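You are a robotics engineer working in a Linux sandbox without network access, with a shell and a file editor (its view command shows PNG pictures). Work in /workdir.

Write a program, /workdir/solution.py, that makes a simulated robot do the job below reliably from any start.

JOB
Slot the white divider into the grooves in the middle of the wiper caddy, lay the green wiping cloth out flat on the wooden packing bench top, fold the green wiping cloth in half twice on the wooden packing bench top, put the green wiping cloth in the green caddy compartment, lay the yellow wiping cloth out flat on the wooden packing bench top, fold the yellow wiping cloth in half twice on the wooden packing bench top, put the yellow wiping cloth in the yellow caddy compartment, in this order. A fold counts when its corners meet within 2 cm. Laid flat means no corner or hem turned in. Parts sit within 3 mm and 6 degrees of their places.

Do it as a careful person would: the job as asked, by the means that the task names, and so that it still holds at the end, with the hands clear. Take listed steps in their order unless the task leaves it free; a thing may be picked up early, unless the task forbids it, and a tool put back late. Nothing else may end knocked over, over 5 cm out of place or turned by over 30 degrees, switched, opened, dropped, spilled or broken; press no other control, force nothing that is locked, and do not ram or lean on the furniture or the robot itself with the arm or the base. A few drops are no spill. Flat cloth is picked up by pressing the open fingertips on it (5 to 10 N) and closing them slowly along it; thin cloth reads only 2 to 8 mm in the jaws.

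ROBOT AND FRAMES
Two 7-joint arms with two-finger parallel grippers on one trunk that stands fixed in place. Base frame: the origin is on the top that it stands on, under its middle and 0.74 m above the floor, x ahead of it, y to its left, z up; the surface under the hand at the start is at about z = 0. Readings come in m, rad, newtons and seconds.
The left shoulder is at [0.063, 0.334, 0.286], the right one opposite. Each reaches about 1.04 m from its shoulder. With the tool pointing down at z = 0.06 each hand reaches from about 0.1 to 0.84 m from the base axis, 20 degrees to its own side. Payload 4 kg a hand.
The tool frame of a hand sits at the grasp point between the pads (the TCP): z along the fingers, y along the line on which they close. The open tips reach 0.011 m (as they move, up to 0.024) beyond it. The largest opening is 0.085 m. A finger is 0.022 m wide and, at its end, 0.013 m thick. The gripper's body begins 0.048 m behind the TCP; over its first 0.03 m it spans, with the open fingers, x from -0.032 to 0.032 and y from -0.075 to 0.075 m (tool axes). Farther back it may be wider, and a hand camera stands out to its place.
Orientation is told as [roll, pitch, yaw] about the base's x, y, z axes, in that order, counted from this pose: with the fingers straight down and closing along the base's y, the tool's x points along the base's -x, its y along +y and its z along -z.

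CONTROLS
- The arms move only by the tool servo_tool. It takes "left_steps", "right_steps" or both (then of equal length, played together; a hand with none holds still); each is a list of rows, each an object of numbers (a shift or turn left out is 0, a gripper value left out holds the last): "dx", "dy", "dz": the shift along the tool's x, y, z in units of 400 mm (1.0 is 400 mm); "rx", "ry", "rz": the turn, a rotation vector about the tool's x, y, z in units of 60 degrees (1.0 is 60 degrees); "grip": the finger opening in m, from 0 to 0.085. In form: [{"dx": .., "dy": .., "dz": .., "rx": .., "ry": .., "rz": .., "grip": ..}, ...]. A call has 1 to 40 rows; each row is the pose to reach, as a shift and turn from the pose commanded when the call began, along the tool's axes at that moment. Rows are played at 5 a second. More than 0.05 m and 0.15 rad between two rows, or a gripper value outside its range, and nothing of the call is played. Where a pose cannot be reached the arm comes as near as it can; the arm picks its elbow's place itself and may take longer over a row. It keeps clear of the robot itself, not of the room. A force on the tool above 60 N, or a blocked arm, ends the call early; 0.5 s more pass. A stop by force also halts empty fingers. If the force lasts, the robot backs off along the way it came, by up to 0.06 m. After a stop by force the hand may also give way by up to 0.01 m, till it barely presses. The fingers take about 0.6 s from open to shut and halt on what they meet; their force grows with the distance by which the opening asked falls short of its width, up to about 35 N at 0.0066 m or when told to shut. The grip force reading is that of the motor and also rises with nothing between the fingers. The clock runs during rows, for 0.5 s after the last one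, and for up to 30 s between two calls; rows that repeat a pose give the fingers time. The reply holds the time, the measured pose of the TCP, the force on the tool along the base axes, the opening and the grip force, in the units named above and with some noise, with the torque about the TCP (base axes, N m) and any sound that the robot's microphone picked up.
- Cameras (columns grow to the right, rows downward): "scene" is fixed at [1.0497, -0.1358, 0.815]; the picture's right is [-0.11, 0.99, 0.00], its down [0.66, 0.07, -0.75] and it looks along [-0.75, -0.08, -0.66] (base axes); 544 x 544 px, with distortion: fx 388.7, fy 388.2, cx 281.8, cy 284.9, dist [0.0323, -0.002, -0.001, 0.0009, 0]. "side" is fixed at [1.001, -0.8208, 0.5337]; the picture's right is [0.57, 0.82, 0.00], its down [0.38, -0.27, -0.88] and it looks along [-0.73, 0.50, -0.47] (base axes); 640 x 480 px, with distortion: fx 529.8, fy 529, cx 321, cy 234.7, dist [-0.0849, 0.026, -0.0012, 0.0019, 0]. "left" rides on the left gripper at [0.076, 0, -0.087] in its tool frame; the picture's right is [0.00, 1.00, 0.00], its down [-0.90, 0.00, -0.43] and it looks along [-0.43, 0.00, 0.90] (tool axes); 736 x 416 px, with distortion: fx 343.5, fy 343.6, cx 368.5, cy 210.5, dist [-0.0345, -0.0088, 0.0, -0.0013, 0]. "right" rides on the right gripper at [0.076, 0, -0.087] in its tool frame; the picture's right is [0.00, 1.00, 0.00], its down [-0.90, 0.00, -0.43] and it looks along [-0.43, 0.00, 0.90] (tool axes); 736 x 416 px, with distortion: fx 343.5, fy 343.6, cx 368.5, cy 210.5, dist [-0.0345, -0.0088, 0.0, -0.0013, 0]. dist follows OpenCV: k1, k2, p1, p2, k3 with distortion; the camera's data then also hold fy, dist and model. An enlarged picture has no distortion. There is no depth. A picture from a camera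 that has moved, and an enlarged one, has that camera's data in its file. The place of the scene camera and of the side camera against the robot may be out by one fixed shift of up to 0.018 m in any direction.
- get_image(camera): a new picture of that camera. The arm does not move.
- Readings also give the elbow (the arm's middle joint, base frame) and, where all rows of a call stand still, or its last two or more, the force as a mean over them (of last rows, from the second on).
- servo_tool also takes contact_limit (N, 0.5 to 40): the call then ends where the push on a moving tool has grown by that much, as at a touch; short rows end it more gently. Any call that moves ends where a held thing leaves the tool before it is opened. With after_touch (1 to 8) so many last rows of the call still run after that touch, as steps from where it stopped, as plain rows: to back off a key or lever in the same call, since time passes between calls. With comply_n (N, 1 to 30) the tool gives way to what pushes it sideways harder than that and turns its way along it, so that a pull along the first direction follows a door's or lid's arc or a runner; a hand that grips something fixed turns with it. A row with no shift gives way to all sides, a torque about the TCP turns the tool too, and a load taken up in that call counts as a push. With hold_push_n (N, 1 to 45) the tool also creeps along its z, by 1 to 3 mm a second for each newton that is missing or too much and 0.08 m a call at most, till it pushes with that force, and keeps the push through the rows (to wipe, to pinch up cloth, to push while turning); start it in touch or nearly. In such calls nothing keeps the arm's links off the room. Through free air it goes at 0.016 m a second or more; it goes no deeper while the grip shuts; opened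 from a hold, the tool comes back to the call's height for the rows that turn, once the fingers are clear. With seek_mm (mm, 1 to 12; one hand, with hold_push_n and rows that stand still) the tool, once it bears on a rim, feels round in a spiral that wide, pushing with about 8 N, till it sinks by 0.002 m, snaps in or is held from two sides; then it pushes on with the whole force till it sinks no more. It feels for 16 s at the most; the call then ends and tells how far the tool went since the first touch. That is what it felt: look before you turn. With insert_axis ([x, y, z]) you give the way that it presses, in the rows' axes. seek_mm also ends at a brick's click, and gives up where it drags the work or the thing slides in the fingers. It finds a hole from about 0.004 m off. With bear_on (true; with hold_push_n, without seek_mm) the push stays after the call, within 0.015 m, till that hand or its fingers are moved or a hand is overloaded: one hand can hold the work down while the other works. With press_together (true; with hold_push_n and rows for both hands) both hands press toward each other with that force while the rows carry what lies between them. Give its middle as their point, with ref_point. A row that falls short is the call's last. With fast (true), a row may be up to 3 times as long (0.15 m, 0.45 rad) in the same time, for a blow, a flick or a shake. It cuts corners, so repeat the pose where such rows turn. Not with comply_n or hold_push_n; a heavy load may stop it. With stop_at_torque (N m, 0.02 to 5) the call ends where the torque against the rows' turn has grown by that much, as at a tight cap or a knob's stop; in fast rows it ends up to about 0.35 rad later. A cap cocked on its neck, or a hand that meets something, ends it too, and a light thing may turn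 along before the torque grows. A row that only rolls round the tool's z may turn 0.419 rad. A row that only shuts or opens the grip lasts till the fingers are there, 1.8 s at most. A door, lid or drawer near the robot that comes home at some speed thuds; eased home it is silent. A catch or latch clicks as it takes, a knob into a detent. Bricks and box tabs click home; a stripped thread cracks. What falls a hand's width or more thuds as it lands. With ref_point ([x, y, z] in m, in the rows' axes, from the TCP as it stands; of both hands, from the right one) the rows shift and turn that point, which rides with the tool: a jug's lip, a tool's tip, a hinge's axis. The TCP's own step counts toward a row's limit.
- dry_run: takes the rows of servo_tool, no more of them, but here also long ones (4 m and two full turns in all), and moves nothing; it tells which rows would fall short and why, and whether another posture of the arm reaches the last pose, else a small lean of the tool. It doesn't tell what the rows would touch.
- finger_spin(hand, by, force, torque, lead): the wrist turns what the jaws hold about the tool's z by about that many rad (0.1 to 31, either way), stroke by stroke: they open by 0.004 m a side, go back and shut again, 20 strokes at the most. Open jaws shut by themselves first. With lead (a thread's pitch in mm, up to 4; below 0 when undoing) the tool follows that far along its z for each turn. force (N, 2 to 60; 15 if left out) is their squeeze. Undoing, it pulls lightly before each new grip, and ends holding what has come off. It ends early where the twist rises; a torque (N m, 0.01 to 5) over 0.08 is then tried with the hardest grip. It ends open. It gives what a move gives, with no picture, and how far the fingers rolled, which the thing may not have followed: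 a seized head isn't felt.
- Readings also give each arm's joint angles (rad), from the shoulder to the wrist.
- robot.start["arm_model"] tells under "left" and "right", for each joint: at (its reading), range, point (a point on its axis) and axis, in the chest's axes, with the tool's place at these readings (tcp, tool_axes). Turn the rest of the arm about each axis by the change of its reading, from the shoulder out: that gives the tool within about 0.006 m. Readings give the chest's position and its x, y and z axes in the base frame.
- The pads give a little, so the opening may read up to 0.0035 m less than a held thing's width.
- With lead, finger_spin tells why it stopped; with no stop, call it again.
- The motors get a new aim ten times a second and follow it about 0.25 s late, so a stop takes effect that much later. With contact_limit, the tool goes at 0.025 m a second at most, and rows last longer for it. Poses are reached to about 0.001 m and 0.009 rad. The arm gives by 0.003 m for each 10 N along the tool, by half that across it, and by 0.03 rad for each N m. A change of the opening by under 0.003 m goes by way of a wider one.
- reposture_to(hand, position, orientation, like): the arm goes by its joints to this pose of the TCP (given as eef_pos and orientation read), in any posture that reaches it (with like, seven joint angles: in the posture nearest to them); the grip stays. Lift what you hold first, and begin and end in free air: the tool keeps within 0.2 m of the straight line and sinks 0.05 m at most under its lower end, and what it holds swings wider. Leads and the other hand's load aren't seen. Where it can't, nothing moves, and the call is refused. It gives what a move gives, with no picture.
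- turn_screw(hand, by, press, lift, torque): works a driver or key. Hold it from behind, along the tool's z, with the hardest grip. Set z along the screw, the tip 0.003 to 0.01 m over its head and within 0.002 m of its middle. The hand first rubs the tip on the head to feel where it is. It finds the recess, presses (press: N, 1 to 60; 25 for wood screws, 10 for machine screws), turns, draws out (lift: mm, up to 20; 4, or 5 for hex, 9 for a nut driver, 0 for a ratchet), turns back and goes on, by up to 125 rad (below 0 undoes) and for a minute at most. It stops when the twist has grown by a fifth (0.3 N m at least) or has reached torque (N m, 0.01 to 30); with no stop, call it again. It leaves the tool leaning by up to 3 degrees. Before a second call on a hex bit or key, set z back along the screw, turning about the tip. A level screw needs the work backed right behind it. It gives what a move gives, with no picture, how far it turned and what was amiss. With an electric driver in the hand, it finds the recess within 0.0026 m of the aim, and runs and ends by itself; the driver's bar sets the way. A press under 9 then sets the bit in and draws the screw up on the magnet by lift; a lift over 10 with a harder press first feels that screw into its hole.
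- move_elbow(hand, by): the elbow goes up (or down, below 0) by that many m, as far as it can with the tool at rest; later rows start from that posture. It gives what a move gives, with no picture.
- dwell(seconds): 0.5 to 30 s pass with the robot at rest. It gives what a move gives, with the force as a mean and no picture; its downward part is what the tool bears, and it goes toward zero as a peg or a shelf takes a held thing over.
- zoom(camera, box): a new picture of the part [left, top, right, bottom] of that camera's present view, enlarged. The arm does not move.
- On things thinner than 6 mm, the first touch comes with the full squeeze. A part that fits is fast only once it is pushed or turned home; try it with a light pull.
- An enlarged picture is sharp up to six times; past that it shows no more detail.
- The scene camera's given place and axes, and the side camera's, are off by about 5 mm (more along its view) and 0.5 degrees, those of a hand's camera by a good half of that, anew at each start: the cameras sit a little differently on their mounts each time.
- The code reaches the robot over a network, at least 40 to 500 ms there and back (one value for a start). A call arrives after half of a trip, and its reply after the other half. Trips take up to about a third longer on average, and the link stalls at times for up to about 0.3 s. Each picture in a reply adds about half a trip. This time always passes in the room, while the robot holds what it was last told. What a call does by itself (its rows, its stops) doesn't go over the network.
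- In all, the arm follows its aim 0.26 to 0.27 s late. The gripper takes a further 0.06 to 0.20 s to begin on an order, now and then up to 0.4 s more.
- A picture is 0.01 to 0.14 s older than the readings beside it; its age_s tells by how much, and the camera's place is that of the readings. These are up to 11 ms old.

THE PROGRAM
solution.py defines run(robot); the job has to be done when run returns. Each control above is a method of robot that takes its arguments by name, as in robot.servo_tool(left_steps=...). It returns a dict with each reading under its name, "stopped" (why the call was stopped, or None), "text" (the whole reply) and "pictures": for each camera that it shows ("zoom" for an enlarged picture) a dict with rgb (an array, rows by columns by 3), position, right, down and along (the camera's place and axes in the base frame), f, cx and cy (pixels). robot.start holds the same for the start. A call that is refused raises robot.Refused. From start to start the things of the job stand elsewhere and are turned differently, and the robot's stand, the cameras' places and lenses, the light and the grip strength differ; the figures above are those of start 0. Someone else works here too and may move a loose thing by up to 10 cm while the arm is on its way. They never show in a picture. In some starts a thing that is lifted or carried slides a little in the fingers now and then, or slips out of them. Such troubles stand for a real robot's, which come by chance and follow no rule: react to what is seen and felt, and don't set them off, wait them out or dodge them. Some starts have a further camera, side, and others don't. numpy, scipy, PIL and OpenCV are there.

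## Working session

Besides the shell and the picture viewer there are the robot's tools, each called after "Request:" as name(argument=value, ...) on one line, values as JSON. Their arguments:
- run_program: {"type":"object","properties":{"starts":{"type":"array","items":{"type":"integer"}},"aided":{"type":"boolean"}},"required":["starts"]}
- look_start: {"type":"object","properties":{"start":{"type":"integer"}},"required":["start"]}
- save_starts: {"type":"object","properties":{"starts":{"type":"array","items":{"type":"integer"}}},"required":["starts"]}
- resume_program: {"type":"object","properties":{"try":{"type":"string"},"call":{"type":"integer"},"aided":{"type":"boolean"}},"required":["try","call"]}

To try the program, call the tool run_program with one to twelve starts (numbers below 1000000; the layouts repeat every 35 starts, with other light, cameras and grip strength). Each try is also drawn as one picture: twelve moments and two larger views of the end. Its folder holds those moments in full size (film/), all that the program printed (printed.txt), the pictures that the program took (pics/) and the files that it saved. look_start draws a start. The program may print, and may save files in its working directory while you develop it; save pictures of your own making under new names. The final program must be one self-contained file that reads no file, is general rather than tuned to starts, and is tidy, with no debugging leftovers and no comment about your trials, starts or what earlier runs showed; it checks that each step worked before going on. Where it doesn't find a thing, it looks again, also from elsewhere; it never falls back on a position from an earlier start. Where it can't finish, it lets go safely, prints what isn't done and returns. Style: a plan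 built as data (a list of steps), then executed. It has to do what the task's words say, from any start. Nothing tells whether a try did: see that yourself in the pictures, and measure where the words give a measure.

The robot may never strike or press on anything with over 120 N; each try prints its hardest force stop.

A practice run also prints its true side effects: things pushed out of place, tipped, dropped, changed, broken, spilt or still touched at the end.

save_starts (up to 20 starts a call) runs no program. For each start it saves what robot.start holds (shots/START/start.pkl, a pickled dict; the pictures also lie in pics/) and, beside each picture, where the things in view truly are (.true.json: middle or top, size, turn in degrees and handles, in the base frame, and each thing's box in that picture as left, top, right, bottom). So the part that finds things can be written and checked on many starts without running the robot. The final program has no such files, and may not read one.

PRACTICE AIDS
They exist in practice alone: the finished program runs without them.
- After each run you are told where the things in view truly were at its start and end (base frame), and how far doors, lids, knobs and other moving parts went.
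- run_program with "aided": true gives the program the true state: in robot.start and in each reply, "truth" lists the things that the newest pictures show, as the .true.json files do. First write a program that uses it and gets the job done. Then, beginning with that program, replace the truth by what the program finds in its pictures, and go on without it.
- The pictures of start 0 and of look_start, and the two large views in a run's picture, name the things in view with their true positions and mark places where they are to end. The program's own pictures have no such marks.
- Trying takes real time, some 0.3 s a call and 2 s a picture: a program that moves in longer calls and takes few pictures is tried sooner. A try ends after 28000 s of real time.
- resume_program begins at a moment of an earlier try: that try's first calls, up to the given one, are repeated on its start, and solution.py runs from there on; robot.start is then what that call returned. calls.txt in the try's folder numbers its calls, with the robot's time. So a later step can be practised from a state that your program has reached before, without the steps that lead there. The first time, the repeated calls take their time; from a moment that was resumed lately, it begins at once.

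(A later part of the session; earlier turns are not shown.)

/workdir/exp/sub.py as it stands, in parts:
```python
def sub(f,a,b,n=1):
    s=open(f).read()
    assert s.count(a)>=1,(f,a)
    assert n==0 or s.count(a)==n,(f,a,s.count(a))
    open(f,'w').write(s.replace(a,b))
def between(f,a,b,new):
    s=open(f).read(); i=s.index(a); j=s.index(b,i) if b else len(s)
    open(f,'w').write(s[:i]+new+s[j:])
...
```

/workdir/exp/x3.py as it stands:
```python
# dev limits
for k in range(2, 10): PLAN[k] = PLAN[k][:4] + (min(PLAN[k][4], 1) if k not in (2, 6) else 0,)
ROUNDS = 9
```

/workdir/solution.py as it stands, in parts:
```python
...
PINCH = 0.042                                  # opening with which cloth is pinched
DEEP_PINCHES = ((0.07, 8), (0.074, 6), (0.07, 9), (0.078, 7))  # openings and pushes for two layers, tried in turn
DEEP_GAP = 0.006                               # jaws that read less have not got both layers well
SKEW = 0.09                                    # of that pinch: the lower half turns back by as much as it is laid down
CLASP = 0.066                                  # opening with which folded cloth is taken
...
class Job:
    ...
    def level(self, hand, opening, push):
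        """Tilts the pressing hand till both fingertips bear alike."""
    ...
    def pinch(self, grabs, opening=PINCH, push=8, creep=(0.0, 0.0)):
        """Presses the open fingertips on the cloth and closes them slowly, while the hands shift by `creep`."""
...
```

```bash
cd /workdir; sed -n 1,300p src/c_job.py
```

```text
# ---------------------------------------------------------------- the job

class Job:
    """The steps of the job. Each one looks at its result and raises Trouble where that is not right."""

    def __init__(self, robot):
        self.bot = Bot(robot)
        self.where, self.half = {}, {}
        self.work = self.view = None

    # ------------------------------------------------------------ finding things

    def survey(self):
        """Finds the caddy and the cloths, and sets both hand cameras right by the bench's colour and the caddy's rim."""
        bot = self.bot
        for shift in ((0, 0), (0.05, -0.2), (0, 0.2)):
            spots = {"left": np.add((0.35, 0.22), shift), "right": np.add((0.33, -0.45), shift)}
            bot.move({h: (overhead(h, spots[h], 0.6, 0), WIDE) for h in HANDS})
            pics, bot.gains = {}, {}
            for h in HANDS:
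                pic = bot.picture(h)
                bot.gains[h] = white_balance(pic, spots[h] * (1, 0.5))
                pics[h] = {**pic, "rgb": (pic["rgb"] * bot.gains[h]).astype(np.uint8)}
            score, centre, angle = best_match(pics["left"], spots["left"], RIM, 0.55, caddy_score)
            if score > 0.7:
                break
        else:
            raise Trouble("the caddy was not found")
        self.where = {colour: spot_cloth(pics["right"], spots["right"], colour) for colour in COLOURS}
        found = []
        for side in (-1, 1):
            bot.move({"left": overhead("left", centre, 0.34, angle - side * np.pi / 2)}, hold=1)
            pic = bot.picture("left")
            found.append(measure_caddy(pic, centre, angle))
        self.place_caddy((found[0][0] + found[1][0]) / 2, (found[0][1] + found[1][1]) / 2)
        bot.calibrate("left", pic, found[1][0] - self.caddy)
        self.half = {colour: label_side(pic, self.caddy, self.angle, colour) for colour in COLOURS}
        pic = self.look_down("right", self.caddy, 0.4, self.angle + np.pi / 2)
        bot.calibrate("right", pic, measure_caddy(pic, self.caddy, self.angle)[0] - self.caddy)
        self.edge = front_edge(pic, np.array([self.caddy[0] + 0.1, self.wall - 0.06]))
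        places = {side: np.array([self.edge - 0.16, self.caddy[1] + side * (self.caddy[1] - self.wall + 0.182)]) for side in (1, -1)}
        self.side = 1 if abs(places[1][1]) < abs(places[-1][1]) and bench_share(pics["left"], places[1]) > 0.8 else -1
        self.work = places[self.side]
        note(bot, "caddy", r3(self.caddy), r3(self.angle), "edge", r3(self.edge), r3(self.work), r3(bench_share(pics["left"], places[1])), "bias", {h: r3(v) for h, v in bot.bias.items()})  # dev

    def place_caddy(self, centre, angle):
        self.caddy, self.angle = centre, angle
        self.axes = np.array([along(angle), along(angle + np.pi / 2)])
        self.wall = centre[1] - np.abs(self.axes[:, 1]) @ CADDY / 2

    def view_caddy(self):
        """A close picture of the caddy, from which its place is taken anew."""
        pic = self.look_down("left", self.caddy, 0.34, self.angle - np.pi / 2)
        self.place_caddy(*measure_caddy(pic, self.caddy, self.angle))
        return pic

    def find_caddy_again(self):
        pic = self.look_down("left", self.caddy, 0.55, 0)
        self.place_caddy(*best_match(pic, self.caddy, RIM, 0.36, caddy_score)[1:])
        self.view_caddy()
        note(self.bot, "caddy", r3(self.caddy), r3(self.angle))  # dev

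    @staticmethod
    def parked(hand):
        """Where a hand waits while the other one works."""
        return Pose((0.5, 0.55 if hand == "left" else -0.38, 0.32), np.pi + 0.6)

    def look_down(self, hand, spot, height, facing, box=None):
        """A picture from that hand's camera, with the other hand out of the way."""
        self.bot.move({h: (overhead(h, spot, height, facing) if h == hand else self.parked(h), WIDE) for h in HANDS}, hold=1)
        pic = self.bot.picture(hand, box)
        for h in HANDS:
            self.bot.settle(h)
        return pic

    def look_over(self, spot, height, box=None):
        if spot[1] > 0.12:
            return self.look_down("left", spot, height, np.pi / 2 if spot[1] < 0.3 else 0, box)
        return self.look_down("right", spot, height, 0, box)

    def search(self, colour):
        for y in (-0.5, -0.1, 0.25):
            spot = np.array([0.33, self.caddy[1] + y])
            found = spot_cloth(self.look_over(spot, 0.6), spot, colour)
            if found is not None:
                return found
        raise Trouble(f"the {colour} cloth was not found")

    def look(self, colour, z=0.002, first=0.5, close=False):
        """A view from above with the whole cloth in it."""
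        shots = [(0.36, CLOSE_BOX)] * 2 * close + [(height, BOX) for height in (first, 0.55, 0.6, 0.6, 0.6)]
        for height, box in shots:
            spot = self.search(colour) if self.where[colour] is None else self.where[colour]
            pic = self.look_over(spot, height, box)
            view = Lying(pic, colour, spot, z)
            self.where[colour] = view.centre if view.found else None
            if view.found and view.whole:
                self.view = view
                draw(self.bot, view, colour[0])  # dev
                fine(pic, view, z, colour)  # dev
                return view
        raise Trouble(f"the {colour} cloth could not be seen whole")

    def is_clear(self, pose, opening):
        """Whether a hand in that pose keeps off the caddy's walls, the divider and the robot's feet."""
        points = hand_outline(pose, opening)
        x, y = np.abs((points[points[:, 2] < RIM + 0.006, :2] - self.caddy) @ self.axes.T).T
        outside = (x > CADDY[0] / 2 + 0.008) | (y > CADDY[1] / 2 + 0.008)
        inside = (x > 0.016) & (x < CADDY[0] / 2 - 0.012) & (y < CADDY[1] / 2 - 0.012)
        feet = np.array([*(SHOULDER[h][:2] for h in HANDS), (0, 0)])
        return (outside.all() or inside.all()) and np.linalg.norm(points[:, None, :2] - feet, axis=-1).min() > 0.09

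    # ------------------------------------------------------------ the divider

    def find_divider(self):
        for shift in ((0, 0.15), (0.08, -0.1), (-0.05, 0.3)):
            pic = self.look_down("left", self.caddy + shift, 0.55, 0)
            score, centre, angle = best_match(pic, self.caddy, 0.03, 0.48, divider_score)
            if score > 35:
                return centre, angle
        raise Trouble("the divider was not found")

    def size_up_divider(self, centre, angle, z):
        out = bearing("left", centre)
        self.bot.move({"left": (overhead("left", centre, 0.34, out + wrap(angle + np.pi / 2 - out, np.pi)), WIDE)}, hold=1)
        found = measure_divider(self.bot.picture("left"), centre, angle, z)
        note(self.bot, "divider", np.round(np.r_[found[0], np.degrees(found[1]), found[2:]], 4).tolist())  # dev
        return found

    def take_divider(self):
        """Grasps the standing divider by its middle. Gives the grab, and the length that the divider showed."""
        bot = self.bot
        centre, angle, length, _ = self.size_up_divider(*self.find_divider(), DIVIDER[2])
        if abs(length - DIVIDER[0]) > 0.012:
            raise Trouble("the divider does not look right")
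        grab = Pose(at(centre, 0.012), jaw_yaw("left", centre, angle + np.pi / 2))
        bot.move({"left": (grab.by(0.11 * UP), 0.045)})
        again = measure_divider(bot.picture("left"), centre, angle)
        if distance(again[0], centre) > 0.004 or abs(wrap(again[1] - angle, np.pi)) > 0.05:
            raise Trouble("the divider has moved")
        bot.move({"left": grab.by(0.036 * UP)})
        if bot.move({"left": grab}, contact_limit=5):
            raise Trouble("the fingers met something on their way to the divider")
        bot.grip(0, "left")
        if abs(bot.gap("left") - DIVIDER[1]) > 0.006:
            bot.grip(0.045, "left")
            raise Trouble("the divider was missed")
        return grab, length

    def slot_divider(self):
        bot = self.bot
        grab, length = self.take_divider()
        try:
            self.lower_into_grooves(grab)
        except Trouble:
            if bot.holds("left"):
                bot.rise(0.085, "left")
                bot.move({"left": grab.by(0.075 * UP)}, {"left": grab.by(0.03 * UP)}, step=0.03)
                bot.move({"left": grab.by(-0.004 * UP)}, contact_limit=12)
            raise
        finally:
            bot.grip(0.035, "left")
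            bot.rise(0.1, "left")
        pic = self.view_caddy()
        centre, angle, seen, _ = measure_divider(pic, self.caddy, self.angle + np.pi / 2, RIM)
        note(bot, "seated", np.round(np.r_[centre - self.caddy, wrap(angle - self.angle - np.pi / 2, np.pi), seen - length], 4).tolist())  # dev
        if distance(centre, self.caddy) > 0.003 or abs(wrap(angle - self.angle - np.pi / 2, np.pi)) > 0.05 or abs(seen - length) > 0.005:
            raise Trouble("the divider does not sit in its grooves")

    def lower_into_grooves(self, grab):
        """One end goes in first and is eased against its wall, which lines the other end up."""
        bot, way = self.bot, self.axes[1]
        slot = Pose(at(self.caddy, 0.016), jaw_yaw("left", self.caddy, self.angle))

        def over(shift, aside, z, tilt=0.0):
            return {"left": Pose(slot.p + at((aside, shift) @ self.axes, z), slot.yaw, -way * tilt)}

        bot.move({"left": grab.by(0.072 * UP)}, over(-0.003, 0, 0.068, 0.045), step=0.03)
        for aside in (0, -0.0018, 0.0018):
            bot.move(over(-0.003, aside, 0.048, 0.045), hold=1)
            if bot.move(over(-0.003, aside, 0.0365, 0.045), contact_limit=6):
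                note(bot, "in touch", r3(bot.aim["left"].p))  # dev
                continue
            bot.move(over(0.002, aside, 0.0365, 0.045), step=0.002, hold=1)
            bot.move(over(0.0015, aside, 0.031), over(0.0005, aside, 0.02), over(0.0005, aside, -0.004), contact_limit=8)
            note(bot, "in", r3(bot.aim["left"].p), bot.last["left_ft_force"])  # dev
            if bot.aim["left"].p[2] > slot.p[2] + 0.004:
                stuck, swings = bot.aim["left"], 0.025 * np.sin(np.linspace(0, 2 * np.pi, 25))
                bot.play({"left": [(Pose(stuck.p + at(self.axes[0] * s * DIVIDER[0] / 2), stuck.yaw + s), None) for s in swings]}, hold_push_n=7)
                bot.move(over(0, aside, -0.004), contact_limit=8)
                note(bot, "in wiggled", r3(bot.aim["left"].p), bot.last["left_ft_force"])  # dev
            if bot.aim["left"].p[2] < slot.p[2] + 0.004:
                return
            break
        raise Trouble("the divider did not go down in its grooves")

    # ------------------------------------------------------------ handling cloth

    def pinch_pose(self, hand, spot, closing, near=None, leaning=(0.0, 0.0)):
        """Both fingertips on the bench about that spot, or None where the hand cannot get there."""
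        side, yaw = np.array([-closing[1], closing[0]]), jaw_yaw(hand, spot, heading(closing), near)
        for lean in sorted(np.arange(-0.54, 0.55, 0.02), key=lambda lean: abs(lean - side @ leaning)):
            pose = Pose(at(spot + np.clip(lean / 20, -0.006, 0.006) * side, 0.011 * abs(np.sin(lean))), yaw, side * lean)
            if 0.252 < stretch(hand, pose) and stretch(hand, pose.by(0.03 * UP)) < 0.722 and self.is_clear(pose, PINCH):
                return pose
        return None

    def pinch_pair(self, spots, closings, turn=0.0):
        """Pinch poses for both hands that leave the wrists room to carry the cloth to the work place, or None."""
        def strain(yaw):
            return max(abs(yaw + t - np.pi - bearing(h, p)) for h in HANDS for p, t in ((spots[h], 0), (self.work, turn)))

        line = unit(spots["left"] - spots["right"])
        leans = splay({"left": spots["left"] - 0.012 * line, "right": spots["right"]})
        yaw = min(heading(line) + np.pi * np.arange(-1, 4), key=strain)
        grabs = {h: self.pinch_pose(h, spots[h], closings[h], yaw, leans[h]) for h in HANDS}
        crowded = any(distance(spots[a], SHOULDER[b][:2]) < 0.21 for a, b in (HANDS, HANDS[::-1]))
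        if None in grabs.values() or strain(yaw) > 2.85 or crowded:
            return None
        left, right = (grabs[h].p[:2] - 0.12 * grabs[h].lean for h in HANDS)
        return grabs if (left - right) @ line > CAMERA_ROOM - 0.008 else None

    def approach(self, grabs, opening):
        """Brings the fingertips to just above those poses."""
        def above(pose, z):
            return pose.by(z * UP + pose.R[:, 2] * shortfall(opening))

        idle = {h: self.parked(h) for h in HANDS if not self.bot.holds(h)}
        self.bot.move(idle | {h: (within_reach(h, above(g, 0.1)), opening) for h, g in grabs.items()},
                      *({h: above(g, z) for h, g in grabs.items()} for z in (0.04, 0.02, 0.008)))

    def level(self, hand, opening, push):
        """Tilts the pressing hand till both fingertips bear alike."""
        bot = self.bot
        for _ in range(3):
            pose = bot.aim[hand]
            closing = pose.R[:2, 1]
            moment = cross(closing, np.array(bot.last[hand + "_moment"][:2]))
            note(bot, "level", r3(moment), bot.last[hand + "_ft_force"][2])  # dev
            if abs(moment) < 0.1 * push * opening:
                return
            bot.play({hand: [(Pose(pose.p, pose.yaw, pose.lean - closing * moment / 14), opening)] * 4}, hold_push_n=push)

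    def pinch(self, grabs, opening=PINCH, push=8, creep=(0.0, 0.0)):
        """Presses the open fingertips on the cloth and closes them slowly, while the hands shift by `creep`."""
        bot = self.bot
        if grabs is None or None in grabs.values():
            raise Trouble("the cloth is out of reach")
        self.approach(grabs, opening)
        bot.play({h: [(bot.aim[h].by(-0.004 * UP), opening)] * 6 for h in grabs}, hold_push_n=push)
        if opening > CLASP:
            self.level(*grabs, opening, push)
        stages = np.r_[np.linspace(0, 1, round(opening / 0.005) + 1)[1:], 1]
        bot.play({h: [(bot.aim[h].by(at(creep) * s), opening * (1 - s)) for s in stages] for h in grabs}, hold_push_n=push)
        note(bot, "closed", [(r3(cross(bot.aim[h].R[:2, 1], np.array(bot.last[h + "_moment"][:2]))), bot.last[h + "_ft_force"][2]) for h in grabs]) if opening > CLASP else 0  # dev
        bot.move({h: (bot.aim[h], 0) for h in grabs}, hold=1)
        note(bot, "pinch", [(h[0], r3(bot.aim[h].p), r3(grabs[h].lean), bot.gap(h)) for h in grabs])  # dev
        if not bot.holds(*grabs):
            bot.grip(opening, *grabs)
            raise Trouble("a pinch missed the cloth")

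    def carry(self, held, *stops, step=0.03, hold=0):
        """Moves held poses as one body: their middle to each (x, y, z) in turn, turned by a fourth value if given."""
        middle, legs = np.mean([pose.p for pose in held.values()], 0), []
        for stop in stops:
            turn = sum(stop[3:])
            places = {h: stop[:3] + turned(turn) @ at(pose.p - middle) for h, pose in held.items()}
            legs.append({h: within_reach(h, Pose(places[h], held[h].yaw + turn, lean)) for h, lean in splay(places).items()})
        self.bot.move(*legs, step=step, hold=hold)
        if not self.bot.holds(*held):
            raise Trouble("the cloth slipped out of the fingers")

    def shake(self, *hands):
        """Shakes the hanging cloth up and down to loosen its folds."""
        bot = self.bot
        bot.play({h: [(within_reach(h, bot.aim[h].by(z * UP)), 0) for z in (0.11, 0) * 3 + (0, 0)] for h in hands}, fast=True)

    def held(self, *hands):
        return {h: self.bot.aim[h] for h in hands}

    def draw_in(self, held, length, margin, low):
        """Hangs cloth of that length beyond the bench's front edge and draws it in over it, which opens out its corners."""
        y, top = self.work[1], max(pose.p[2] for pose in held.values())
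        self.carry(held, (self.edge + 0.043, y, top), step=0.04, hold=2)
        path = ((-0.043, 0.92 * length), (0.33 * length, 0.54 * length), (0.8 * length, low + 0.016), (length + margin, low))
        self.carry(held, *((self.edge - back, y, z) for back, z in path), step=0.027, hold=1)

    def draw_out(self, held):
        """Lays the hanging cloth down from the back of the work place to its front."""
        end = self.edge - 0.057
        self.carry(held, (end - 0.3, self.work[1], 0.28), step=0.04, hold=2)
        path = ((0.3, 0.26), (0.22, 0.23), (0.12, 0.125), (0.03, 0.045), (0, 0.03))
        self.carry(held, *((end - back, self.work[1], z) for back, z in path), step=0.027, hold=1)

    def spread(self, poses, way, strokes):
        """Presses the fingertips on the bench and plays strokes of (opening, shift along `way`)."""
        def pressed(pose, gap, shift):
            return pose.to(at(pose.p[:2] + way * shift, 0.011 * np.sin(np.linalg.norm(pose.lean)) - 0.001 - shortfall(gap))), gap

        self.bot.play({h: [pressed(pose, *s) for s in (strokes[0], *strokes, strokes[-1])] for h, pose in poses.items()})
```

```bash
cd /workdir; sed -n 300,600p src/c_job.py; cat src/d_plan.py src/z_dev.py; cat tools/build.sh tools/var.sh; cat /tmp/x3.py; cat /tmp/sub.py
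```

```text
        self.bot.play({h: [pressed(pose, *s) for s in (strokes[0], *strokes, strokes[-1])] for h, pose in poses.items()})
        note(self.bot, "spread", [(r3(self.bot.aim[h].p[2]), self.bot.last[h + "_ft_force"][2]) for h in poses])  # dev
        self.bot.rise(0.12, *poses)

    def smooth_out(self, way, *hands):
        """Lets go at the bench: the margin is laid down ahead, and the opening fingers smooth the pinched crest out."""
        bot = self.bot
        bot.move(*({h: bot.aim[h].to(at(bot.aim[h].p[:2] - way * back, z)) for h in hands} for back, z in ((0.004, 0.014), (0.01, 0.005))))
        strokes = [(0, 0), (0, 0.007), (0, 0.014)] + [(gap, 0.014 + gap / 2) for gap in np.linspace(0.007, 0.056, 8)]
        room = max(s for s in np.linspace(0, 1, 6) if not s or all(stretch(h, bot.aim[h].by(at(way * 0.04 * s))) > 0.235 for h in hands))
        self.spread(self.held(*hands), way, [(gap, shift * room) for gap, shift in strokes])

    def iron(self, place, way):
        """Holds the cloth with one finger and strokes a crease out with the other one. Tells whether there was room."""
        start = place - 0.028 * way
        for width in (0.08, 0.068, 0.056):
            for hand in sorted(HANDS, key=lambda h: abs(distance(start, SHOULDER[h][:2]) - 0.45)):
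                pose = self.pinch_pose(hand, start, way)
                end = pose and pose.by(at(way * width / 2))
                if pose and self.is_clear(end, width) and 0.245 < stretch(hand, end) < 0.725:
                    note(self.bot, "IRON", hand, r3(way), width)  # dev
                    mark({hand: pose})  # dev
                    self.approach({hand: pose}, 0.004)
                    self.spread({hand: pose}, way, [(gap, gap / 2) for gap in np.linspace(0.004, width, 10)])
                    return True
        return False

    def drop(self, way, *hands):
        """Opens the fingers just above the bench and draws them off the cloth."""
        bot = self.bot
        bot.grip(0.035, *hands)
        bot.move(*({h: within_reach(h, bot.aim[h].by(at(way * 0.015, z))) for h in hands} for z in (0.02, 0.12)))

    def let_go(self):
        """Puts down whatever the hands hold and takes them up."""
        bot = self.bot
        for hand in HANDS:
            if not bot.holds(hand):
                with suppress(Trouble):
                    if hand in bot.shut:
                        bot.grip(0.05, hand)
                    bot.rise(0.15, hand)
                    bot.move({hand: self.parked(hand)})
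        holding = [h for h in HANDS if bot.holds(h)]
        with suppress(Trouble):
            if any(bot.aim[h].p[2] > 0.13 or bot.aim[h].p[0] > self.edge - 0.03 for h in holding):
                bot.rise(0.42, *holding)
                self.draw_in(self.held(*holding), SIDE, 0.04, 0.04)
        for hand in holding:
            with suppress(Trouble):
                bot.grip(0.05, hand)
                bot.rise(0.18, hand)
        for hand in HANDS:
            bot.settle(hand)

    # ------------------------------------------------------------ laying a cloth out flat

    def lay_flat(self, colour):
        """Unfolds the cloth round by round: by one edge while it is a heap, then by a hem, and at last by strokes."""
        avoid, spin, strokes = [], 0.0, 0
        for _ in range(ROUNDS):
            view = self.look(colour)
            if self.is_flat(view) and self.fold_grabs(view):
                note(self.bot, "FLAT")  # dev
                return
            try:
                strokes += 1
                crease = strokes < 3 and self.choose_crease(view)
                if crease and self.iron(*crease):
                    continue
                hem = self.choose_hem(view, avoid, spin)
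                grabs, strokes = hem[0] if hem else self.choose_edge(view, avoid), 0
                avoid += [grab.p[:2] for grab in grabs.values()]
                self.pinch(grabs)
                self.where[colour] = self.work
                if hem:
                    self.lay_by_hem(*hem[1:], bunched=view.area < 0.85 * SIDE ** 2)
                else:
                    self.trail(*grabs)
                avoid, spin = [self.bot.aim[h].p[:2] for h in grabs], hem[1] if hem else 0.0
            except Trouble as trouble:
                note(self.bot, "TROUBLE", trouble)  # dev
                self.let_go()
        raise Trouble(f"the {colour} cloth would not lie flat")

    @staticmethod
    def is_flat(view):
        size, (stray, blunt) = view.box()[2], view.misfit()
        square = np.abs(size - SIDE).max() < 0.012 and np.ptp(size) < 0.009 and stray < 0.009 and blunt < 0.011
        return square and view.tips()[0][0] < 0.0065 and view.relief() < 0.3

    @staticmethod
    def choose_crease(view):
        """The place of a crease or a curled corner that a stroke may take out, and the stroke's way, or None."""
        if view.area < 0.88 * SIDE ** 2 or view.box()[2].min() < SIDE - 0.035:
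            return None
        (missing, tip, out), (place, way) = view.tips()[0], view.lump()
        if view.relief() > 0.22:
            at_corner = missing > 0.0065 and distance(place, tip) < 0.035
            outward = np.linalg.norm(view.outline - place - 0.03 * way, axis=1).min() < 0.035
            return (place, out) if at_corner else (place, way) if outward and view.misfit()[1] < 0.04 else None
        return (tip - 0.01 * out, out) if 0.0065 < missing < 0.016 and view.misfit()[0] < 0.012 else None

    def choose_hem(self, view, avoid, spin):
        """The best hem that both hands can take: their grabs, the turn that sets it along y, and the way to draw it.
        A cloth that is nearly flat goes round by quarter turns, so that each hem in its turn trails over the bench's edge."""
        options = []
        for flaw, *ends in view.hems():
            tried = [sum(distance(end[0], spot) < 0.055 for spot in avoid) for end in ends]
            for left, right in (ends, ends[::-1]):
                line = left[0] - right[0]
                turn, way = wrap(np.pi / 2 - heading(line)), np.sign(cross(line, left[2]))
                cost = flaw + 0.8 * way + 0.5 * sum(tried) + 2.5 * min(tried)
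                if view.area < 0.8 * SIDE ** 2:
                    cost += 0.4 * abs(turn)
                else:
                    cost += 2.0 * (way > 0) + 1.2 * (abs(turn) < 0.8) + 0.7 * (turn * spin < -1)
                if abs(turn) < 1.9 and cost < 12.5:
                    options.append((cost, dict(zip(HANDS, (left, right))), turn, way))
        for cost, ends, turn, way in sorted(options, key=lambda option: option[0]):
            spots = {h: tip + INSET @ (u, v) for h, (tip, u, v) in ends.items()}
            grabs = min(map(view.room_at, spots.values())) > 0.03 and self.pinch_pair(spots, {h: end[2] for h, end in ends.items()}, turn)
            if grabs:
                note(self.bot, "RELAY cost", r3(cost), "span", r3(distance(*(e[0] for e in ends.values()))), "turn", r3(turn), "way", way)  # dev
                mark(grabs)  # dev
                return grabs, turn, way
        return None

    def choose_edge(self, view, avoid):
        """A grab for one hand alone: on a smooth piece of the cloth's edge, or else in its middle."""
        places = [(30, view.centre, along(angle)) for angle in np.arange(4) * np.pi / 4]
        for index in range(0, len(view.outline), 8):
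            site = view.edge(index, 1)
            u, v = site.ways(1)
            places.append((site.flaw, site.tip + 0.022 * u + 0.015 * v, u))
        for flaw, spot, u in sorted(places, key=lambda place: place[0] + 40 * (view.room_at(place[1]) < 0.035)
                                    + 3 * sum(distance(place[1], other) < 0.05 for other in avoid)):
            for hand in ("right", "left"):
                grab = self.pinch_pose(hand, spot, u)
                if grab is not None:
                    note(self.bot, "PICK flaw", r3(flaw), hand)  # dev
                    mark({hand: grab})  # dev
                    return {hand: grab}
        raise Trouble("the cloth is out of reach")

    def lay_by_hem(self, turn, way, bunched):
        """Lifts the pinched hem and lays the cloth down anew."""
        held = self.held(*HANDS)
        start = (held["left"].p + held["right"].p)[:2] / 2
        path = ((0, 0.05), (0.1, 0.13), (0.4, 0.22), (0.7, 0.28), (1, 0.3))
        self.carry(held, *((*(start + (self.work - start) * s), z, turn * s) for s, z in path), step=0.04)
        if bunched:
            self.shake(*HANDS)
        if way < 0:
            unheld = max(SIDE - 2 * INSET[0] - distance(held["left"].p, held["right"].p), 0)
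            self.draw_in(self.held(*HANDS), SIDE - INSET[1] - PINCH / 2, 0.003 + 0.25 * unheld, 0.024)
        else:
            self.draw_out(self.held(*HANDS))
        self.smooth_out(along(0) * way, *HANDS)

    def trail(self, hand):
        """Shakes the cloth out from one hand and trails it over the bench's edge, so that a corner shows."""
        bot = self.bot
        start = bot.aim[hand]
        high = Pose((self.work[0], start.p[1], 0.36), bearing(hand, self.work) + np.pi)
        bot.move(*({hand: within_reach(hand, pose)} for pose in (start.by(0.2 * UP), high)))
        self.shake(hand)
        self.carry(self.held(hand), at(high.p, 0.42))
        self.draw_in(self.held(hand), SIDE, 0.07, 0.03)
        self.drop(-along(0), hand)

    # ------------------------------------------------------------ folding and stowing

    def fold_grabs(self, view):
        centre, (u, v), size = view.box()
        return self.pinch_pair({h: centre + s * v * (size[1] / 2 - 0.013) for h, s in zip(HANDS, (1, -1))}, {h: u for h in HANDS})

    def lay_doubled(self, hands, opening, turn):
        """Lifts the pinched middle line, so that the halves come together, and lays them down."""
        held = self.held(*hands)
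        middle = np.mean([pose.p[:2] for pose in held.values()], 0)
        self.carry(held, (*middle, 0.125), (*middle, 0.14, turn), step=0.025)
        self.draw_in(self.held(*hands), (SIDE - opening) / 2, 0.035, 0.012)
        note(self.bot, "laid", [(self.bot.gap(h), self.bot.last[h + "_finger_force"]) for h in hands])  # dev
        self.drop(-along(0), *hands)

    def strip_gap(self, colour, size):
        """Looks at the cloth that has been folded once, to that size, and tells how far apart its corners are."""
        view = self.look(colour, 0.0034, 0.36)
        note(self.bot, "STRIP extra", r3(view.box()[2] - size), "overhang", r3(view.overhang(size)), "gap", r3(view.corner_gap(along(0))))  # dev
        if (view.box()[2] - size).min() < -0.014 or view.misfit()[1] > 0.02:
            return SIDE
        return max(view.overhang(size), view.corner_gap(along(0)))

    def stack_gap(self, colour, way, z=0.007):
        """The same for the cloth that has been folded twice and has its corners that way."""
        view = self.look(colour, z, 0.36, close=True)
        size, gap = view.box()[2], view.corner_gap(way)
        note(self.bot, "STACK size", r3(size), "gap", r3(gap), "misfit", r3(view.misfit()), "relief", r3(view.relief()))  # dev
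        snap(self.bot, "folded", [*view.centre, z], 0.095, cam="scene")  # dev
        return gap if 0.114 < size.min() and size.max() < 0.153 and view.misfit()[0] < 0.025 else SIDE

    def fold_once(self, colour):
        _, (u, _), size = self.view.box()
        self.pinch(self.fold_grabs(self.view))
        self.lay_doubled(HANDS, PINCH, -heading(u))
        self.where[colour] = np.array([self.edge - 0.1, self.work[1]])
        if self.strip_gap(colour, size * (0.5, 1)) > CORNER_GAPS[0]:
            raise Trouble("the corners do not meet")

    def pinch_strip(self, colour):
        """Pinches the strip's middle till both layers have come along, which shows in the jaws and in the strip's ends.
        Gives the opening that did it and the way across the strip along the pinched crest."""
        bot, size = self.bot, self.view.box()[2]
        for opening, push in DEEP_PINCHES:
            centre, (u, v), _ = self.view.box()
            closing = along(heading(v) - SKEW)
            with suppress(Trouble):
                self.pinch({"left": self.pinch_pose("left", centre - 0.01 * u + 0.0035 * v, closing, np.pi)}, opening, push)
            if bot.holds("left"):
                ends = strip_ends(bot.picture("left"), colour, bot.aim["left"].p[:2], v)
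                note(bot, "ENDS", opening, push, r3(ends), "shrink", r3(size[1] - sum(ends)), "gap", bot.gap("left"), bot.last["left_finger_force"])  # dev
                keep(cv2.resize(bot.picture("left", [160, 0, 576, 416])["rgb"][..., ::-1], (400, 400)), "ends")  # dev
                if bot.gap("left") > DEEP_GAP and size[1] - sum(ends) > 0.4 * opening and abs(ends[1] - ends[0] - 0.007) < 0.011:
                    return opening, heading(u) - SKEW
                self.spread(self.held("left"), closing, [(gap, 0) for gap in np.linspace(0, min(opening + 0.006, WIDE), 11)])
            bot.rise(0.12, "left")
            gap = self.strip_gap(colour, size)
            if self.view.relief() > 0.25 and self.iron(*self.view.lump()):
                gap = self.strip_gap(colour, size)
            if gap > CORNER_GAPS[0]:
                break
        raise Trouble("the two layers did not come up together")

    def fold_again(self, colour):
        """Doubles the strip. Where the halves land a little askew, the stack is taken up and laid down once more."""
        opening, crest = self.pinch_strip(colour)
        self.lay_doubled(["left"], opening, -np.pi / 2 - crest)
        gap = self.stack_gap(colour, along(0))
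        if CORNER_GAPS[1] - 0.002 < gap < 0.028:
            self.clasp(-along(0))
            self.draw_in(self.held("left"), SIDE / 2 - BITE + 0.01, 0.03, 0.014)
            self.unclasp(-along(0))
            gap = self.stack_gap(colour, along(0))
        if gap > CORNER_GAPS[1]:
            raise Trouble("the corners do not meet")

    def clasp(self, way):
        """Pins the folded cloth with one finger, pushes its last fold up against it with the other one,
        and lifts it, turned so that this fold would lead that way."""
        centre, (u, _), size = self.view.box()
        spot, turn = centre - u * (size[0] / 2 - BITE + CLASP / 2), wrap(heading(way) - heading(-u))
        grab = Pose(at(spot, 0.003), jaw_yaw("left", spot, heading(u), np.pi - turn / 2), TILT * u)
        self.pinch({"left": grab}, CLASP, creep=u * (CLASP - 0.01) / 2)
        snap(self.bot, "clasp", [*spot + 0.03 * u, 0.01], 0.09, cam="scene")  # dev
        start = self.bot.aim["left"].p[:2]
        self.carry(self.held("left"), (*start, 0.02), (*(start + 0.03 * u), 0.075), (*(start + 0.06 * u), 0.13), (*(start + 0.06 * u), 0.13, turn))
        note(self.bot, "clasped", self.bot.gap("left"), self.bot.last["left_finger_force"])  # dev

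    def unclasp(self, way):
        """Opens the fingers while they go on that way, so that the fold falls forward, and takes them up."""
        bot = self.bot
        bot.play({"left": [(bot.aim["left"].by(at(way * (gap - 0.012) / 3)), gap) for gap in (0.02, 0.028, 0.036, 0.044, 0.044)]})
        bot.move(*({"left": bot.aim["left"].by(at(way * s, z))} for s, z in ((0.002, 0.012), (0.015, 0.035), (0.015, 0.13))), step=0.025)

    def stow(self, colour):
        """Draws the folded cloth over the rim into its compartment."""
        self.find_caddy_again()
        self.look(colour, 0.007, 0.36)
        goal, way = self.caddy + self.half[colour] * self.axes[0] * (CADDY[0] / 4 + 0.002), -self.side * self.axes[1]
        self.clasp(way)
        held = self.held("left")
        self.carry(held, at(goal - 0.125 * way, 0.13), hold=2)
        path = ((-0.125, 0.11), (-0.07, 0.085), (-0.02, 0.05), (0.012, 0.028), (0.024, 0.014))
        self.carry(held, *(at(goal + way * s, z) for s, z in path), step=0.02, hold=1)
        self.unclasp(way)
        self.where[colour] = goal
        gap = self.stack_gap(colour, -way, 0.011)
        note(self.bot, "STOW off", r3(self.view.centre - goal), r3(np.abs((self.view.outline - goal) @ self.axes.T).max(0)))  # dev
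        if np.abs((self.view.outline - goal) @ self.axes.T).max() > CADDY[1] / 2:
            raise Trouble("the cloth is not inside its compartment")
        if gap > CORNER_GAPS[1] + 0.001:
            raise Trouble("the fold has come apart")
# ---------------------------------------------------------------- the plan

COLOURS = ("green", "yellow")

# Each step: what it is, what does it and with what, how many steps to go back when it fails, how often it may fail.
PLAN = [
    ("find the caddy and the cloths", Job.survey, (), 0, 3),
    ("slot the divider into the caddy", Job.slot_divider, (), 1, 8),
]
for _colour in COLOURS:
    PLAN += [
        (f"lay the {_colour} cloth out flat", Job.lay_flat, (_colour,), 0, 1),
        (f"fold the {_colour} cloth in half", Job.fold_once, (_colour,), 1, 4),
        (f"fold the {_colour} cloth in half again", Job.fold_again, (_colour,), 2, 4),
        (f"put the {_colour} cloth in its compartment", Job.stow, (_colour,), 3, 3),
    ]


def run(robot):
    job, index, failures = Job(robot), 0, [0] * len(PLAN)
    while index < len(PLAN):
        text, action, arguments, back, allowed = PLAN[index]
        try:
            note(job.bot, "STEP", text)  # dev
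            action(job, *arguments)
            index += 1
        except (Trouble, robot.Refused) as trouble:
            print(f"Could not {text}: {trouble}.")
            note(job.bot, "FAILED", trouble)  # dev
            job.let_go()
            failures[index] += 1
            if failures[index] > allowed:
                break
            index -= back
    for text, *_ in PLAN[index:]:
        print("Not done:", text)


_LOG = open("log.txt", "a")
_N = [0]
_CAM = {}
def r3(x):
    return np.round(np.array(x, float), 3).tolist()
def note(bot, *a):
    print(f"[{bot.last['time_s']:.0f}]", *a, file=_LOG, flush=True)
def keep(im, tag):
    _N[0] += 1
    cv2.imwrite(f"v{_N[0]:02d}_{tag}.png", im)
    return _N[0]
def draw(bot, view, tag):
    m = view.map
    im = np.ascontiguousarray(m.rgb[..., ::-1].transpose(1, 0, 2)[::-1, ::-1])
    P = lambda p: tuple(int(round(300 - x * 1000)) for x in (np.asarray(p)[:2] - m.centre)[::-1])
    for c in view.corners[:5]:
        cv2.circle(im, P(c.tip), 2, (0, 0, 255), -1)
        x, y = P(c.tip - 0.016 * unit(c.back + c.ahead))
        cv2.putText(im, f"{c.flaw:.1f}", (x - 14, y + 5), 0, 0.6, (255, 0, 0), 1, cv2.LINE_AA)
    x, y = np.clip(P(view.centre), 200, 400)
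    n = keep(im[y - 200:y + 200, x - 200:x + 200], tag)
    _CAM["last"] = (im, P, x, y, f"v{n:02d}_{tag}.png")
    note(bot, f"look {n} {tag} area {view.area / SIDE ** 2:.3f} at {r3(view.centre)} flaws {np.round([c.flaw for c in view.corners[:4]], 1).tolist()} hems {np.round([h[0] for h in view.hems()[:1]], 1).tolist()} box {r3(view.box()[2])} misfit {r3(view.misfit())} relief {view.relief():.2f}")
def mark(grabs):
    im, P, x, y, name = _CAM["last"]
    for h, g in grabs.items():
        cv2.line(im, P(g.p + g.R[:, 1] * PINCH / 2), P(g.p - g.R[:, 1] * PINCH / 2), (0, 0, 255) if h == "left" else (255, 0, 255), 3)
    cv2.imwrite(name, im[y - 200:y + 200, x - 200:x + 200])
def snap(bot, tag, point, half=0.22, cam=None):
    cam = cam or SIDE_CAM(bot)
    pic = bot.robot.start["pictures"].get(cam) or _CAM.get(cam) or _CAM.setdefault(cam, bot.picture(cam))
    u = project(pic, point); r = half * pic["f"] / distance(point, pic["position"])
    H, W = pic["rgb"].shape[:2]
    u = np.clip(u, r, [W - r, H - r])
    keep(cv2.resize(bot.picture(cam, [int(v) for v in (*(u - r), *(u + r))])["rgb"][..., ::-1], (400, 400)), tag)
_run = run
def run(robot):
    import traceback
    try:
        _run(robot)
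    except Exception as e:
        print(traceback.format_exc()[-900:], file=_LOG, flush=True); print("EXC", repr(e)[:150])
def SIDE_CAM(bot):
    if "has" not in _CAM:
        try: _CAM["side"] = bot.picture("side"); _CAM["has"] = True
        except Exception: _CAM["has"] = False
    return "side" if _CAM["has"] else "scene"
def fine(pic, view, z, colour):
    import pickle
    pickle.dump(({**pic, "rgb": cv2.imencode(".jpg", pic["rgb"], [1, 96])[1]}, colour, view.map.centre, z), open(f"w{_N[0]:02d}.pkl", "wb"))
    if z > 0.005:
        keep(np.ascontiguousarray(Map(pic, view.centre, z, 0.1, 0.0005).rgb[..., ::-1].transpose(1, 0, 2)[::-1, ::-1]), "fine")
#!/bin/bash
# build.sh [extra.py]: dev build ; build.sh final: the tidy file
cd /workdir
if [ "$1" = final ]; then cat src/a_core.py src/b_vision.py src/c_job.py src/d_plan.py | grep -v '# dev$' > solution.py
else cat src/a_core.py src/b_vision.py src/c_job.py src/d_plan.py src/z_dev.py $1 > solution.py; fi
python3 -m py_compile solution.py && (python3 -m pyflakes solution.py 2>/dev/null; true)
#!/bin/bash
# var.sh lib 'python body of _run'
cd /workdir; cat $1 > /tmp/xv.py; echo "def _run(robot): $2" >> /tmp/xv.py; tools/build.sh /tmp/xv.py
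# dev limits
for k in range(2, 10): PLAN[k] = PLAN[k][:4] + (min(PLAN[k][4], 1) if k not in (2, 6) else 0,)
ROUNDS = 16
_look = Job.look
def _limited(self, *a, **k):
    if self.bot.last["time_s"] > LIMIT: raise SystemError("dev time limit")
    return _look(self, *a, **k)
Job.look = _limited
LIMIT = 800
def sub(f,a,b,n=1):
    s=open(f).read()
    assert s.count(a)>=1,(f,a)
    assert n==0 or s.count(a)==n,(f,a,s.count(a))
    open(f,'w').write(s.replace(a,b))
def between(f,a,b,new):
    s=open(f).read(); i=s.index(a); j=s.index(b,i) if b else len(s)
    open(f,'w').write(s[:i]+new+s[j:])
A,B,C,D,Z=[f'/workdir/src/{x}.py' for x in('a_core','b_vision','c_job','d_plan','z_dev')]
```

```bash
cd /workdir; cat /tmp/xf.py | head -150; nproc
```

```text
def setup(robot, caddy=(0.345, 0.315), work=(0.4, 0.04), side=-1, edge=0.552, where=None):
    job = Job(robot); job.place_caddy(np.array(caddy), 0.0); job.edge = edge; job.work = np.array(work); job.side = side
    job.half = {"green": 1, "yellow": -1}
    for h in HANDS:
        job.bot.gains[h] = white_balance(job.bot.picture(h), job.bot.aim[h].p[:2] * (0.8, 0.5))
    job.where["green"] = job.work if where is None else np.array(where)
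    return job
def own(bot, h, tag):
    keep(cv2.resize(bot.picture(h, [160, 0, 576, 416])["rgb"][..., ::-1], (400, 400)), tag)
def gaps(bot, tag):
    note(bot, "gaps", tag, bot.gap("left"), bot.gap("right"), bot.last["left_finger_force"], bot.last["right_finger_force"], bot.last["left_ft_force"], bot.last["right_ft_force"])
def sideview(job, centre, way, hand="left", z=0.07, dist=0.2):
    bot = job.bot
    eye = at(centre + way * 0.12, 0.13)
    pose = Pose(eye, heading(way) + np.pi, -way * 0.35)
    bot.move({h: (within_reach(h, pose.by(-pose.R @ CAMERA + (0, 0, 0.03))) if h == hand else job.parked(h), WIDE) for h in HANDS}, hold=1)
    snap2(bot, "edge", hand, at(centre, 0.01), 0.09)
    bot.rise(0.2, hand)
def snap2(bot, tag, cam, point, half):
    pic = bot.picture(cam)
    u = project(pic, point); r = half * pic["f"] / distance(point, pic["position"])
    H, W = pic["rgb"].shape[:2]; r = min(r, H / 2 - 1)
    u = np.clip(u, r, [W - r, H - r])
    keep(cv2.resize(bot.picture(cam, [int(v) for v in (*(u - r), *(u + r))])["rgb"][..., ::-1], (400, 400)), tag)
def two(job, opening=0.08, push=4, a=0.016, b=0.016, near="right", colour="green", soft=None):
    bot = job.bot
    centre, (u, v), size = job.view.box()
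    far = "left" if near == "right" else "right"
    turn = (np.pi / 2 if near == "right" else -np.pi / 2) - heading(u)
    grabs = job.pinch_pair({near: centre - u * (size[0] / 2 - a), far: centre + u * (size[0] / 2 - b)}, {h: v for h in HANDS}, turn)
    mark(grabs)
    job.pinch(grabs, opening, push); gaps(bot, "shut")
    if soft: bot.grip(soft, *HANDS); gaps(bot, "soft")
    own(bot, far, "far")
    held = job.held(*HANDS)
    middle = np.mean([pose.p[:2] for pose in held.values()], 0)
    job.carry(held, (*middle, 0.05), step=0.025, hold=1); gaps(bot, "low"); own(bot, far, "low")
    job.carry(held, (*middle, 0.125), step=0.025, hold=1); gaps(bot, "hang"); own(bot, far, "hang")
    job.carry(held, (*middle, 0.14, turn), step=0.025, hold=1); gaps(bot, "turned"); own(bot, far, "turned")
    snap(bot, "turned", [*middle, 0.07], 0.1, cam="scene")
    job.draw_in(job.held(*HANDS), (SIDE - opening) / 2, 0.035, 0.012); gaps(bot, "laid"); own(bot, far, "laid")
    job.drop(-along(0), *HANDS)
    job.where[colour] = np.array([job.edge - 0.1, job.work[1]])
    view = job.look(colour, 0.007, 0.36)
    snap(bot, "folded", [*view.centre, 0.0], 0.09, cam="scene")
    sideview(job, view.centre, along(np.pi / 4))
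def clasp(job, rim, inward, bite, opening, tilt, turn, hand="left", push=8):
    bot = job.bot
    spot = rim + inward * (bite - opening / 2)
    grab = Pose(at(spot, 0.002), jaw_yaw(hand, spot, heading(inward), np.pi - turn / 2), tilt * inward)
    job.pinch({hand: grab}, opening, push, creep=inward * (opening - 0.01) / 2)
    gaps(bot, "clasp")
def free_end(pic, colour, near):
    m = Map(pic, near, 0.002, (0.09, 0.12))
    mask = largest(ndimage.binary_opening(colour_mask(m.rgb, colour) & m.seen))
    keep(np.ascontiguousarray(cv2.resize(m.rgb, (400, 400))[..., ::-1].transpose(1, 0, 2)[::-1, ::-1]), "end")
    rows = np.nonzero(mask.sum(1) > 25)[0][10:-10]
    hem = np.array([m.xy[r, np.nonzero(mask[r])[0][-1]] for r in rows])
    middle, v, wavy = fit_line(hem)
    u = np.array([v[1], -v[0]])
    band = mask & (np.abs((m.xy - middle) @ u + 0.02) < 0.01)
    sides = np.percentile((m.xy[band] - middle) @ v, [1, 99])
    return middle + v * sides.mean(), u, np.ptp(sides), wavy
def sfold(job, bite=0.05, opening=0.064, tilt=0.05, low=0.06, colour="green", over=0.0, ironing=False):
    bot = job.bot
    centre, (u, v), size = job.view.box()
    way = job.side * v
    turn = wrap(-heading(way))
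    clasp(job, centre + way * size[1] / 2, -way, bite, opening, tilt, turn)
    own(bot, "left", "clasp")
    held = job.held("left"); start = held["left"].p[:2]; length = size[1] - bite
    job.carry(held, (*start, 0.02), (*(start - 0.06 * way), 0.12), (*centre, length + 0.025), (*centre, length + 0.025, turn), hold=1)
    gaps(bot, "hang"); snap(bot, "hang", [*centre, 0.14], 0.16, cam="scene")
    job.draw_in(job.held("left"), length, 0.015, low)
    snap(bot, "drawn", [job.edge - 0.14, job.work[1], 0.03], 0.16, cam="side")
    held = job.held("left"); y = job.work[1]
    job.carry(held, (job.edge - 0.18, y, 0.085), (job.edge - 0.15, y, 0.085), hold=1)
    end, u2, width, wavy = free_end(bot.picture("left"), colour, np.array([job.edge - 0.04, y]))
    note(bot, "free end", r3(end), r3(heading(u2)), r3(width), r3(wavy))
    snap(bot, "apex", [job.edge - 0.1, y, 0.03], 0.12, cam="side")
    goal = end - u2 * (bite - 0.005 - over)
    job.carry(held, *((*(goal - u2 * back), z, heading(u2)) for back, z in ((0.04, 0.06), (0.012, 0.028), (0, 0.012), (0, 0.006))), step=0.02, hold=1)
    gaps(bot, "placed"); snap(bot, "placed", [job.edge - 0.1, y, 0.02], 0.1, cam="side")
    pose = bot.aim["left"]
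    bot.play({"left": [(pose.by(at(u2 * (gap - 0.005) / 2, -shortfall(gap))), gap) for gap in (*np.linspace(0.012, opening + 0.006, 7), opening + 0.006)]})
    gaps(bot, "open"); snap(bot, "open", [job.edge - 0.1, y, 0.02], 0.1, cam="side")
    bot.rise(0.12, "left")
    job.where[colour] = end - 0.07 * u2
    view = job.look(colour, 0.007, 0.36)
    snap(bot, "folded", [*view.centre, 0.0], 0.09, cam="scene")
def reclose(bot, hand, limit=0.0075):
    for _ in range(2):
        if bot.gap(hand) < limit: break
        bot.move({hand: (bot.aim[hand].by(0.001 * UP), bot.gap(hand) + 0.003)}, {hand: (bot.aim[hand].by(0.001 * UP), 0)}, hold=1)
        gaps(bot, "reclosed")
def one(job, opening=0.066, push=4, du=0.0, dv=0.0, hand="left", colour="green", lean=0.0, shake=False, low=0.012, sense=-1):
    bot = job.bot
    centre, (u, v), size = job.view.box()
    job.pinch({hand: job.pinch_pose(hand, centre + du * u + dv * v, v, np.pi)}, opening, push); gaps(bot, "shut")
    reclose(bot, hand)
    own(bot, hand, "pinch")
    held = job.held(hand); middle = held[hand].p[:2]; turn = sense * np.pi / 2 - heading(u)
    job.carry(held, (*middle, 0.125), (*middle, 0.14, turn), step=0.025, hold=1)
    if shake: job.shake(hand)
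    gaps(bot, "hang"); snap(bot, "hang", [*middle, 0.08], 0.1, cam="side")
    lay(job, hand, (SIDE - opening) / 2, lean, low)
def lay(job, hand, length, lean=0.0, low=0.012, colour="green"):
    bot = job.bot; y = job.work[1]; yaw = bot.aim[hand].yaw
    bot.move({hand: within_reach(hand, Pose((job.edge + 0.043, y, 0.14), yaw))}, step=0.04, hold=2)
    path = ((-0.043, 0.92 * length, 0), (0.33 * length, 0.54 * length, 0.7), (0.8 * length, low + 0.016, 1), (length + 0.035, low, 1))
    bot.move(*({hand: within_reach(hand, Pose((job.edge - back, y, z), yaw, (lean * s, 0)))} for back, z, s in path), step=0.027, hold=1)
    gaps(bot, "laid"); snap(bot, "laid", [job.edge - 0.09, y, 0.02], 0.09, cam="side")
    if lean > 0.3:
        p = bot.aim[hand]
        bot.move({hand: (p.by(0.006 * UP), 0.018)}, hold=1)
        bot.move({hand: p.by(0.006 * UP - 0.045 * p.R[:, 2])}, {hand: Pose(p.p + (-0.03, 0, 0.12), yaw)}, step=0.03)
    else: job.drop(-along(0), hand)
    job.where[colour] = np.array([job.edge - 0.1, y])
    job.look(colour, 0.007, 0.36)
def start(robot):
    job = setup(robot, where=(0.45, 0.04)); job.look("green", 0.0034, 0.36); return job
def flat_lay(job, hand, way, lean=1.2, low=0.04, colour="green", end=None):
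    """way: direction of the drag"""
    bot = job.bot; p = bot.aim[hand]; end = p.p[:2] + 0.06 * way if end is None else end
    def go(*path, **k): bot.move(*({hand: Pose(at(end - way * back, z), p.yaw, -way * lean * s)} for back, z, s in path), **k)
    go((0.08, 0.125, 0.3), (0.11, 0.12, 0.7), (0.11, 0.11, 1), step=0.03, hold=1)
    gaps(bot, "leaned"); snap(bot, "leaned", [*(end - 0.13 * way), 0.07], 0.1, cam="scene")
    go((0.08, 0.085, 1), (0.03, low + 0.01, 1), (0, low, 1), step=0.02, hold=1)
    gaps(bot, "laid"); snap(bot, "laid", [*(end - 0.04 * way), 0.02], 0.1, cam="scene")
    bot.move({hand: (bot.aim[hand].by(0.004 * UP), 0.02)})
    go((-0.02, low + 0.004, 0.85), (-0.045, low + 0.006, 0.6), (-0.06, 0.12, 0.2), step=0.02)
    job.where[colour] = end - 0.03 * way
    job.look(colour, 0.007, 0.36)
def one_flat(job, opening=0.066, push=4, du=0.0, dv=0.0, hand="right", skew=0.055, **k):
    bot = job.bot
    centre, (u, v), size = job.view.box()
    job.pinch({hand: job.pinch_pose(hand, centre + du * u + dv * v, along(heading(v) + job.side * skew), np.pi)}, opening, push); gaps(bot, "shut")
    reclose(bot, hand, 0.0095)
    own(bot, hand, "pinch")
    job.carry(job.held(hand), (*bot.aim[hand].p[:2], 0.125), step=0.025, hold=1)
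    gaps(bot, "hang")
    flat_lay(job, hand, job.side * v, **k)
def stow2(job, bite=0.045, opening=0.06, colour="green", hand="left", du=0.0):
    bot = job.bot
    centre, (u, v), size = job.view.box()
    inward = job.side * v; way = -job.side * job.axes[1]
    turn = wrap(heading(way) - heading(-inward))
    clasp(job, centre - inward * size[1] / 2 + du * u, inward, bite, opening, 0.08, 0, hand)
    snap(bot, "clasp", [*(centre - 0.03 * inward), 0.02], 0.09, cam="scene")
    goal = job.caddy + job.half[colour] * job.axes[0] * (CADDY[0] / 4 + 0.002)
2
```

```bash
cd /workdir; cp -r src old/src_2235; python3 - <<'E'
exec(open('/tmp/sub.py').read())
sub(A,"DEEP_PINCHES = ((0.07, 8), (0.074, 6), (0.07, 9), (0.078, 7))","DEEP_PINCHES = ((0.078, 8), (0.082, 7), (0.074, 8), (0.078, 6))")
sub(A,"DEEP_GAP = 0.006 ","DEEP_GAP = 0.005 ")
between(C,"    def level(self","    def pinch(self","")
sub(C,"""        if opening > CLASP:
            self.level(*grabs, opening, push)
""","")
sub(C,"size[1] - sum(ends) > 0.4 * opening and abs(ends[1] - ends[0] - 0.007) < 0.011","size[1] - sum(ends) > 0.55 * opening and abs(ends[1] - ends[0] - 0.003) < 0.011")
E
grep -n "DEEP" src/*.py | cut -c1-200; tools/var.sh /tmp/xf.py 'job = start(robot); job.fold_again("green"); job.stow("green")'; grep -n "def _run" solution.py | tail -1
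```

```text
src/a_core.py:28:DEEP_PINCHES = ((0.078, 8), (0.082, 7), (0.074, 8), (0.078, 6))  # openings and pushes for two layers, tried in turn
src/a_core.py:29:DEEP_GAP = 0.005                               # jaws that read less have not got both layers well
src/c_job.py:500:        for opening, push in DEEP_PINCHES:
src/c_job.py:509:                if bot.gap("left") > DEEP_GAP and size[1] - sum(ends) > 0.55 * opening and abs(ends[1] - ends[0] - 0.003) < 0.011:
1627:def _run(robot): job = start(robot); job.fold_again("green"); job.stow("green")
```

Request:
resume_program(try="048_start8", call=56)

```text
start 8: the program ran to its end; ended at 194 s after 32 calls; force stops 0; side effects: none; picture: runs/083_start8/film.png
truly, at the start (base frame, m): white divider middle [0.415, 0.525, 0.018], turned 48.0 degrees; green wiping cloth middle [0.404, -0.317, 0.016]; wooden packing bench top top [0.17, 0.175, 0.0], turned -90.0 degrees; green caddy compartment top [0.44, 0.315, 0.004], turned 90.0 degrees; yellow wiping cloth middle [0.132, -0.185, 0.021]; yellow caddy compartment top [0.25, 0.315, 0.004], turned 90.0 degrees; wiper caddy middle [0.345, 0.315, 0.02], turned 90.0 degrees
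truly, at the end (base frame, m): white divider middle [0.415, 0.525, 0.018], turned 48.0 degrees; green wiping cloth middle [0.459, 0.043, 0.01]; wooden packing bench top top [0.17, 0.175, 0.0], turned -90.0 degrees; green caddy compartment top [0.44, 0.315, 0.004], turned 90.0 degrees; yellow wiping cloth middle [0.132, -0.185, 0.021]; yellow caddy compartment top [0.25, 0.315, 0.004], turned 90.0 degrees; wiper caddy middle [0.345, 0.315, 0.02], turned 90.0 degrees
truly, parts that move: blue sample box left front ear turns from 90 (shut) to 0 (open) degrees: -0 at the start, -0 to -0 on the way, -0 at the end
EXC Trouble('the corners do not meet')
```

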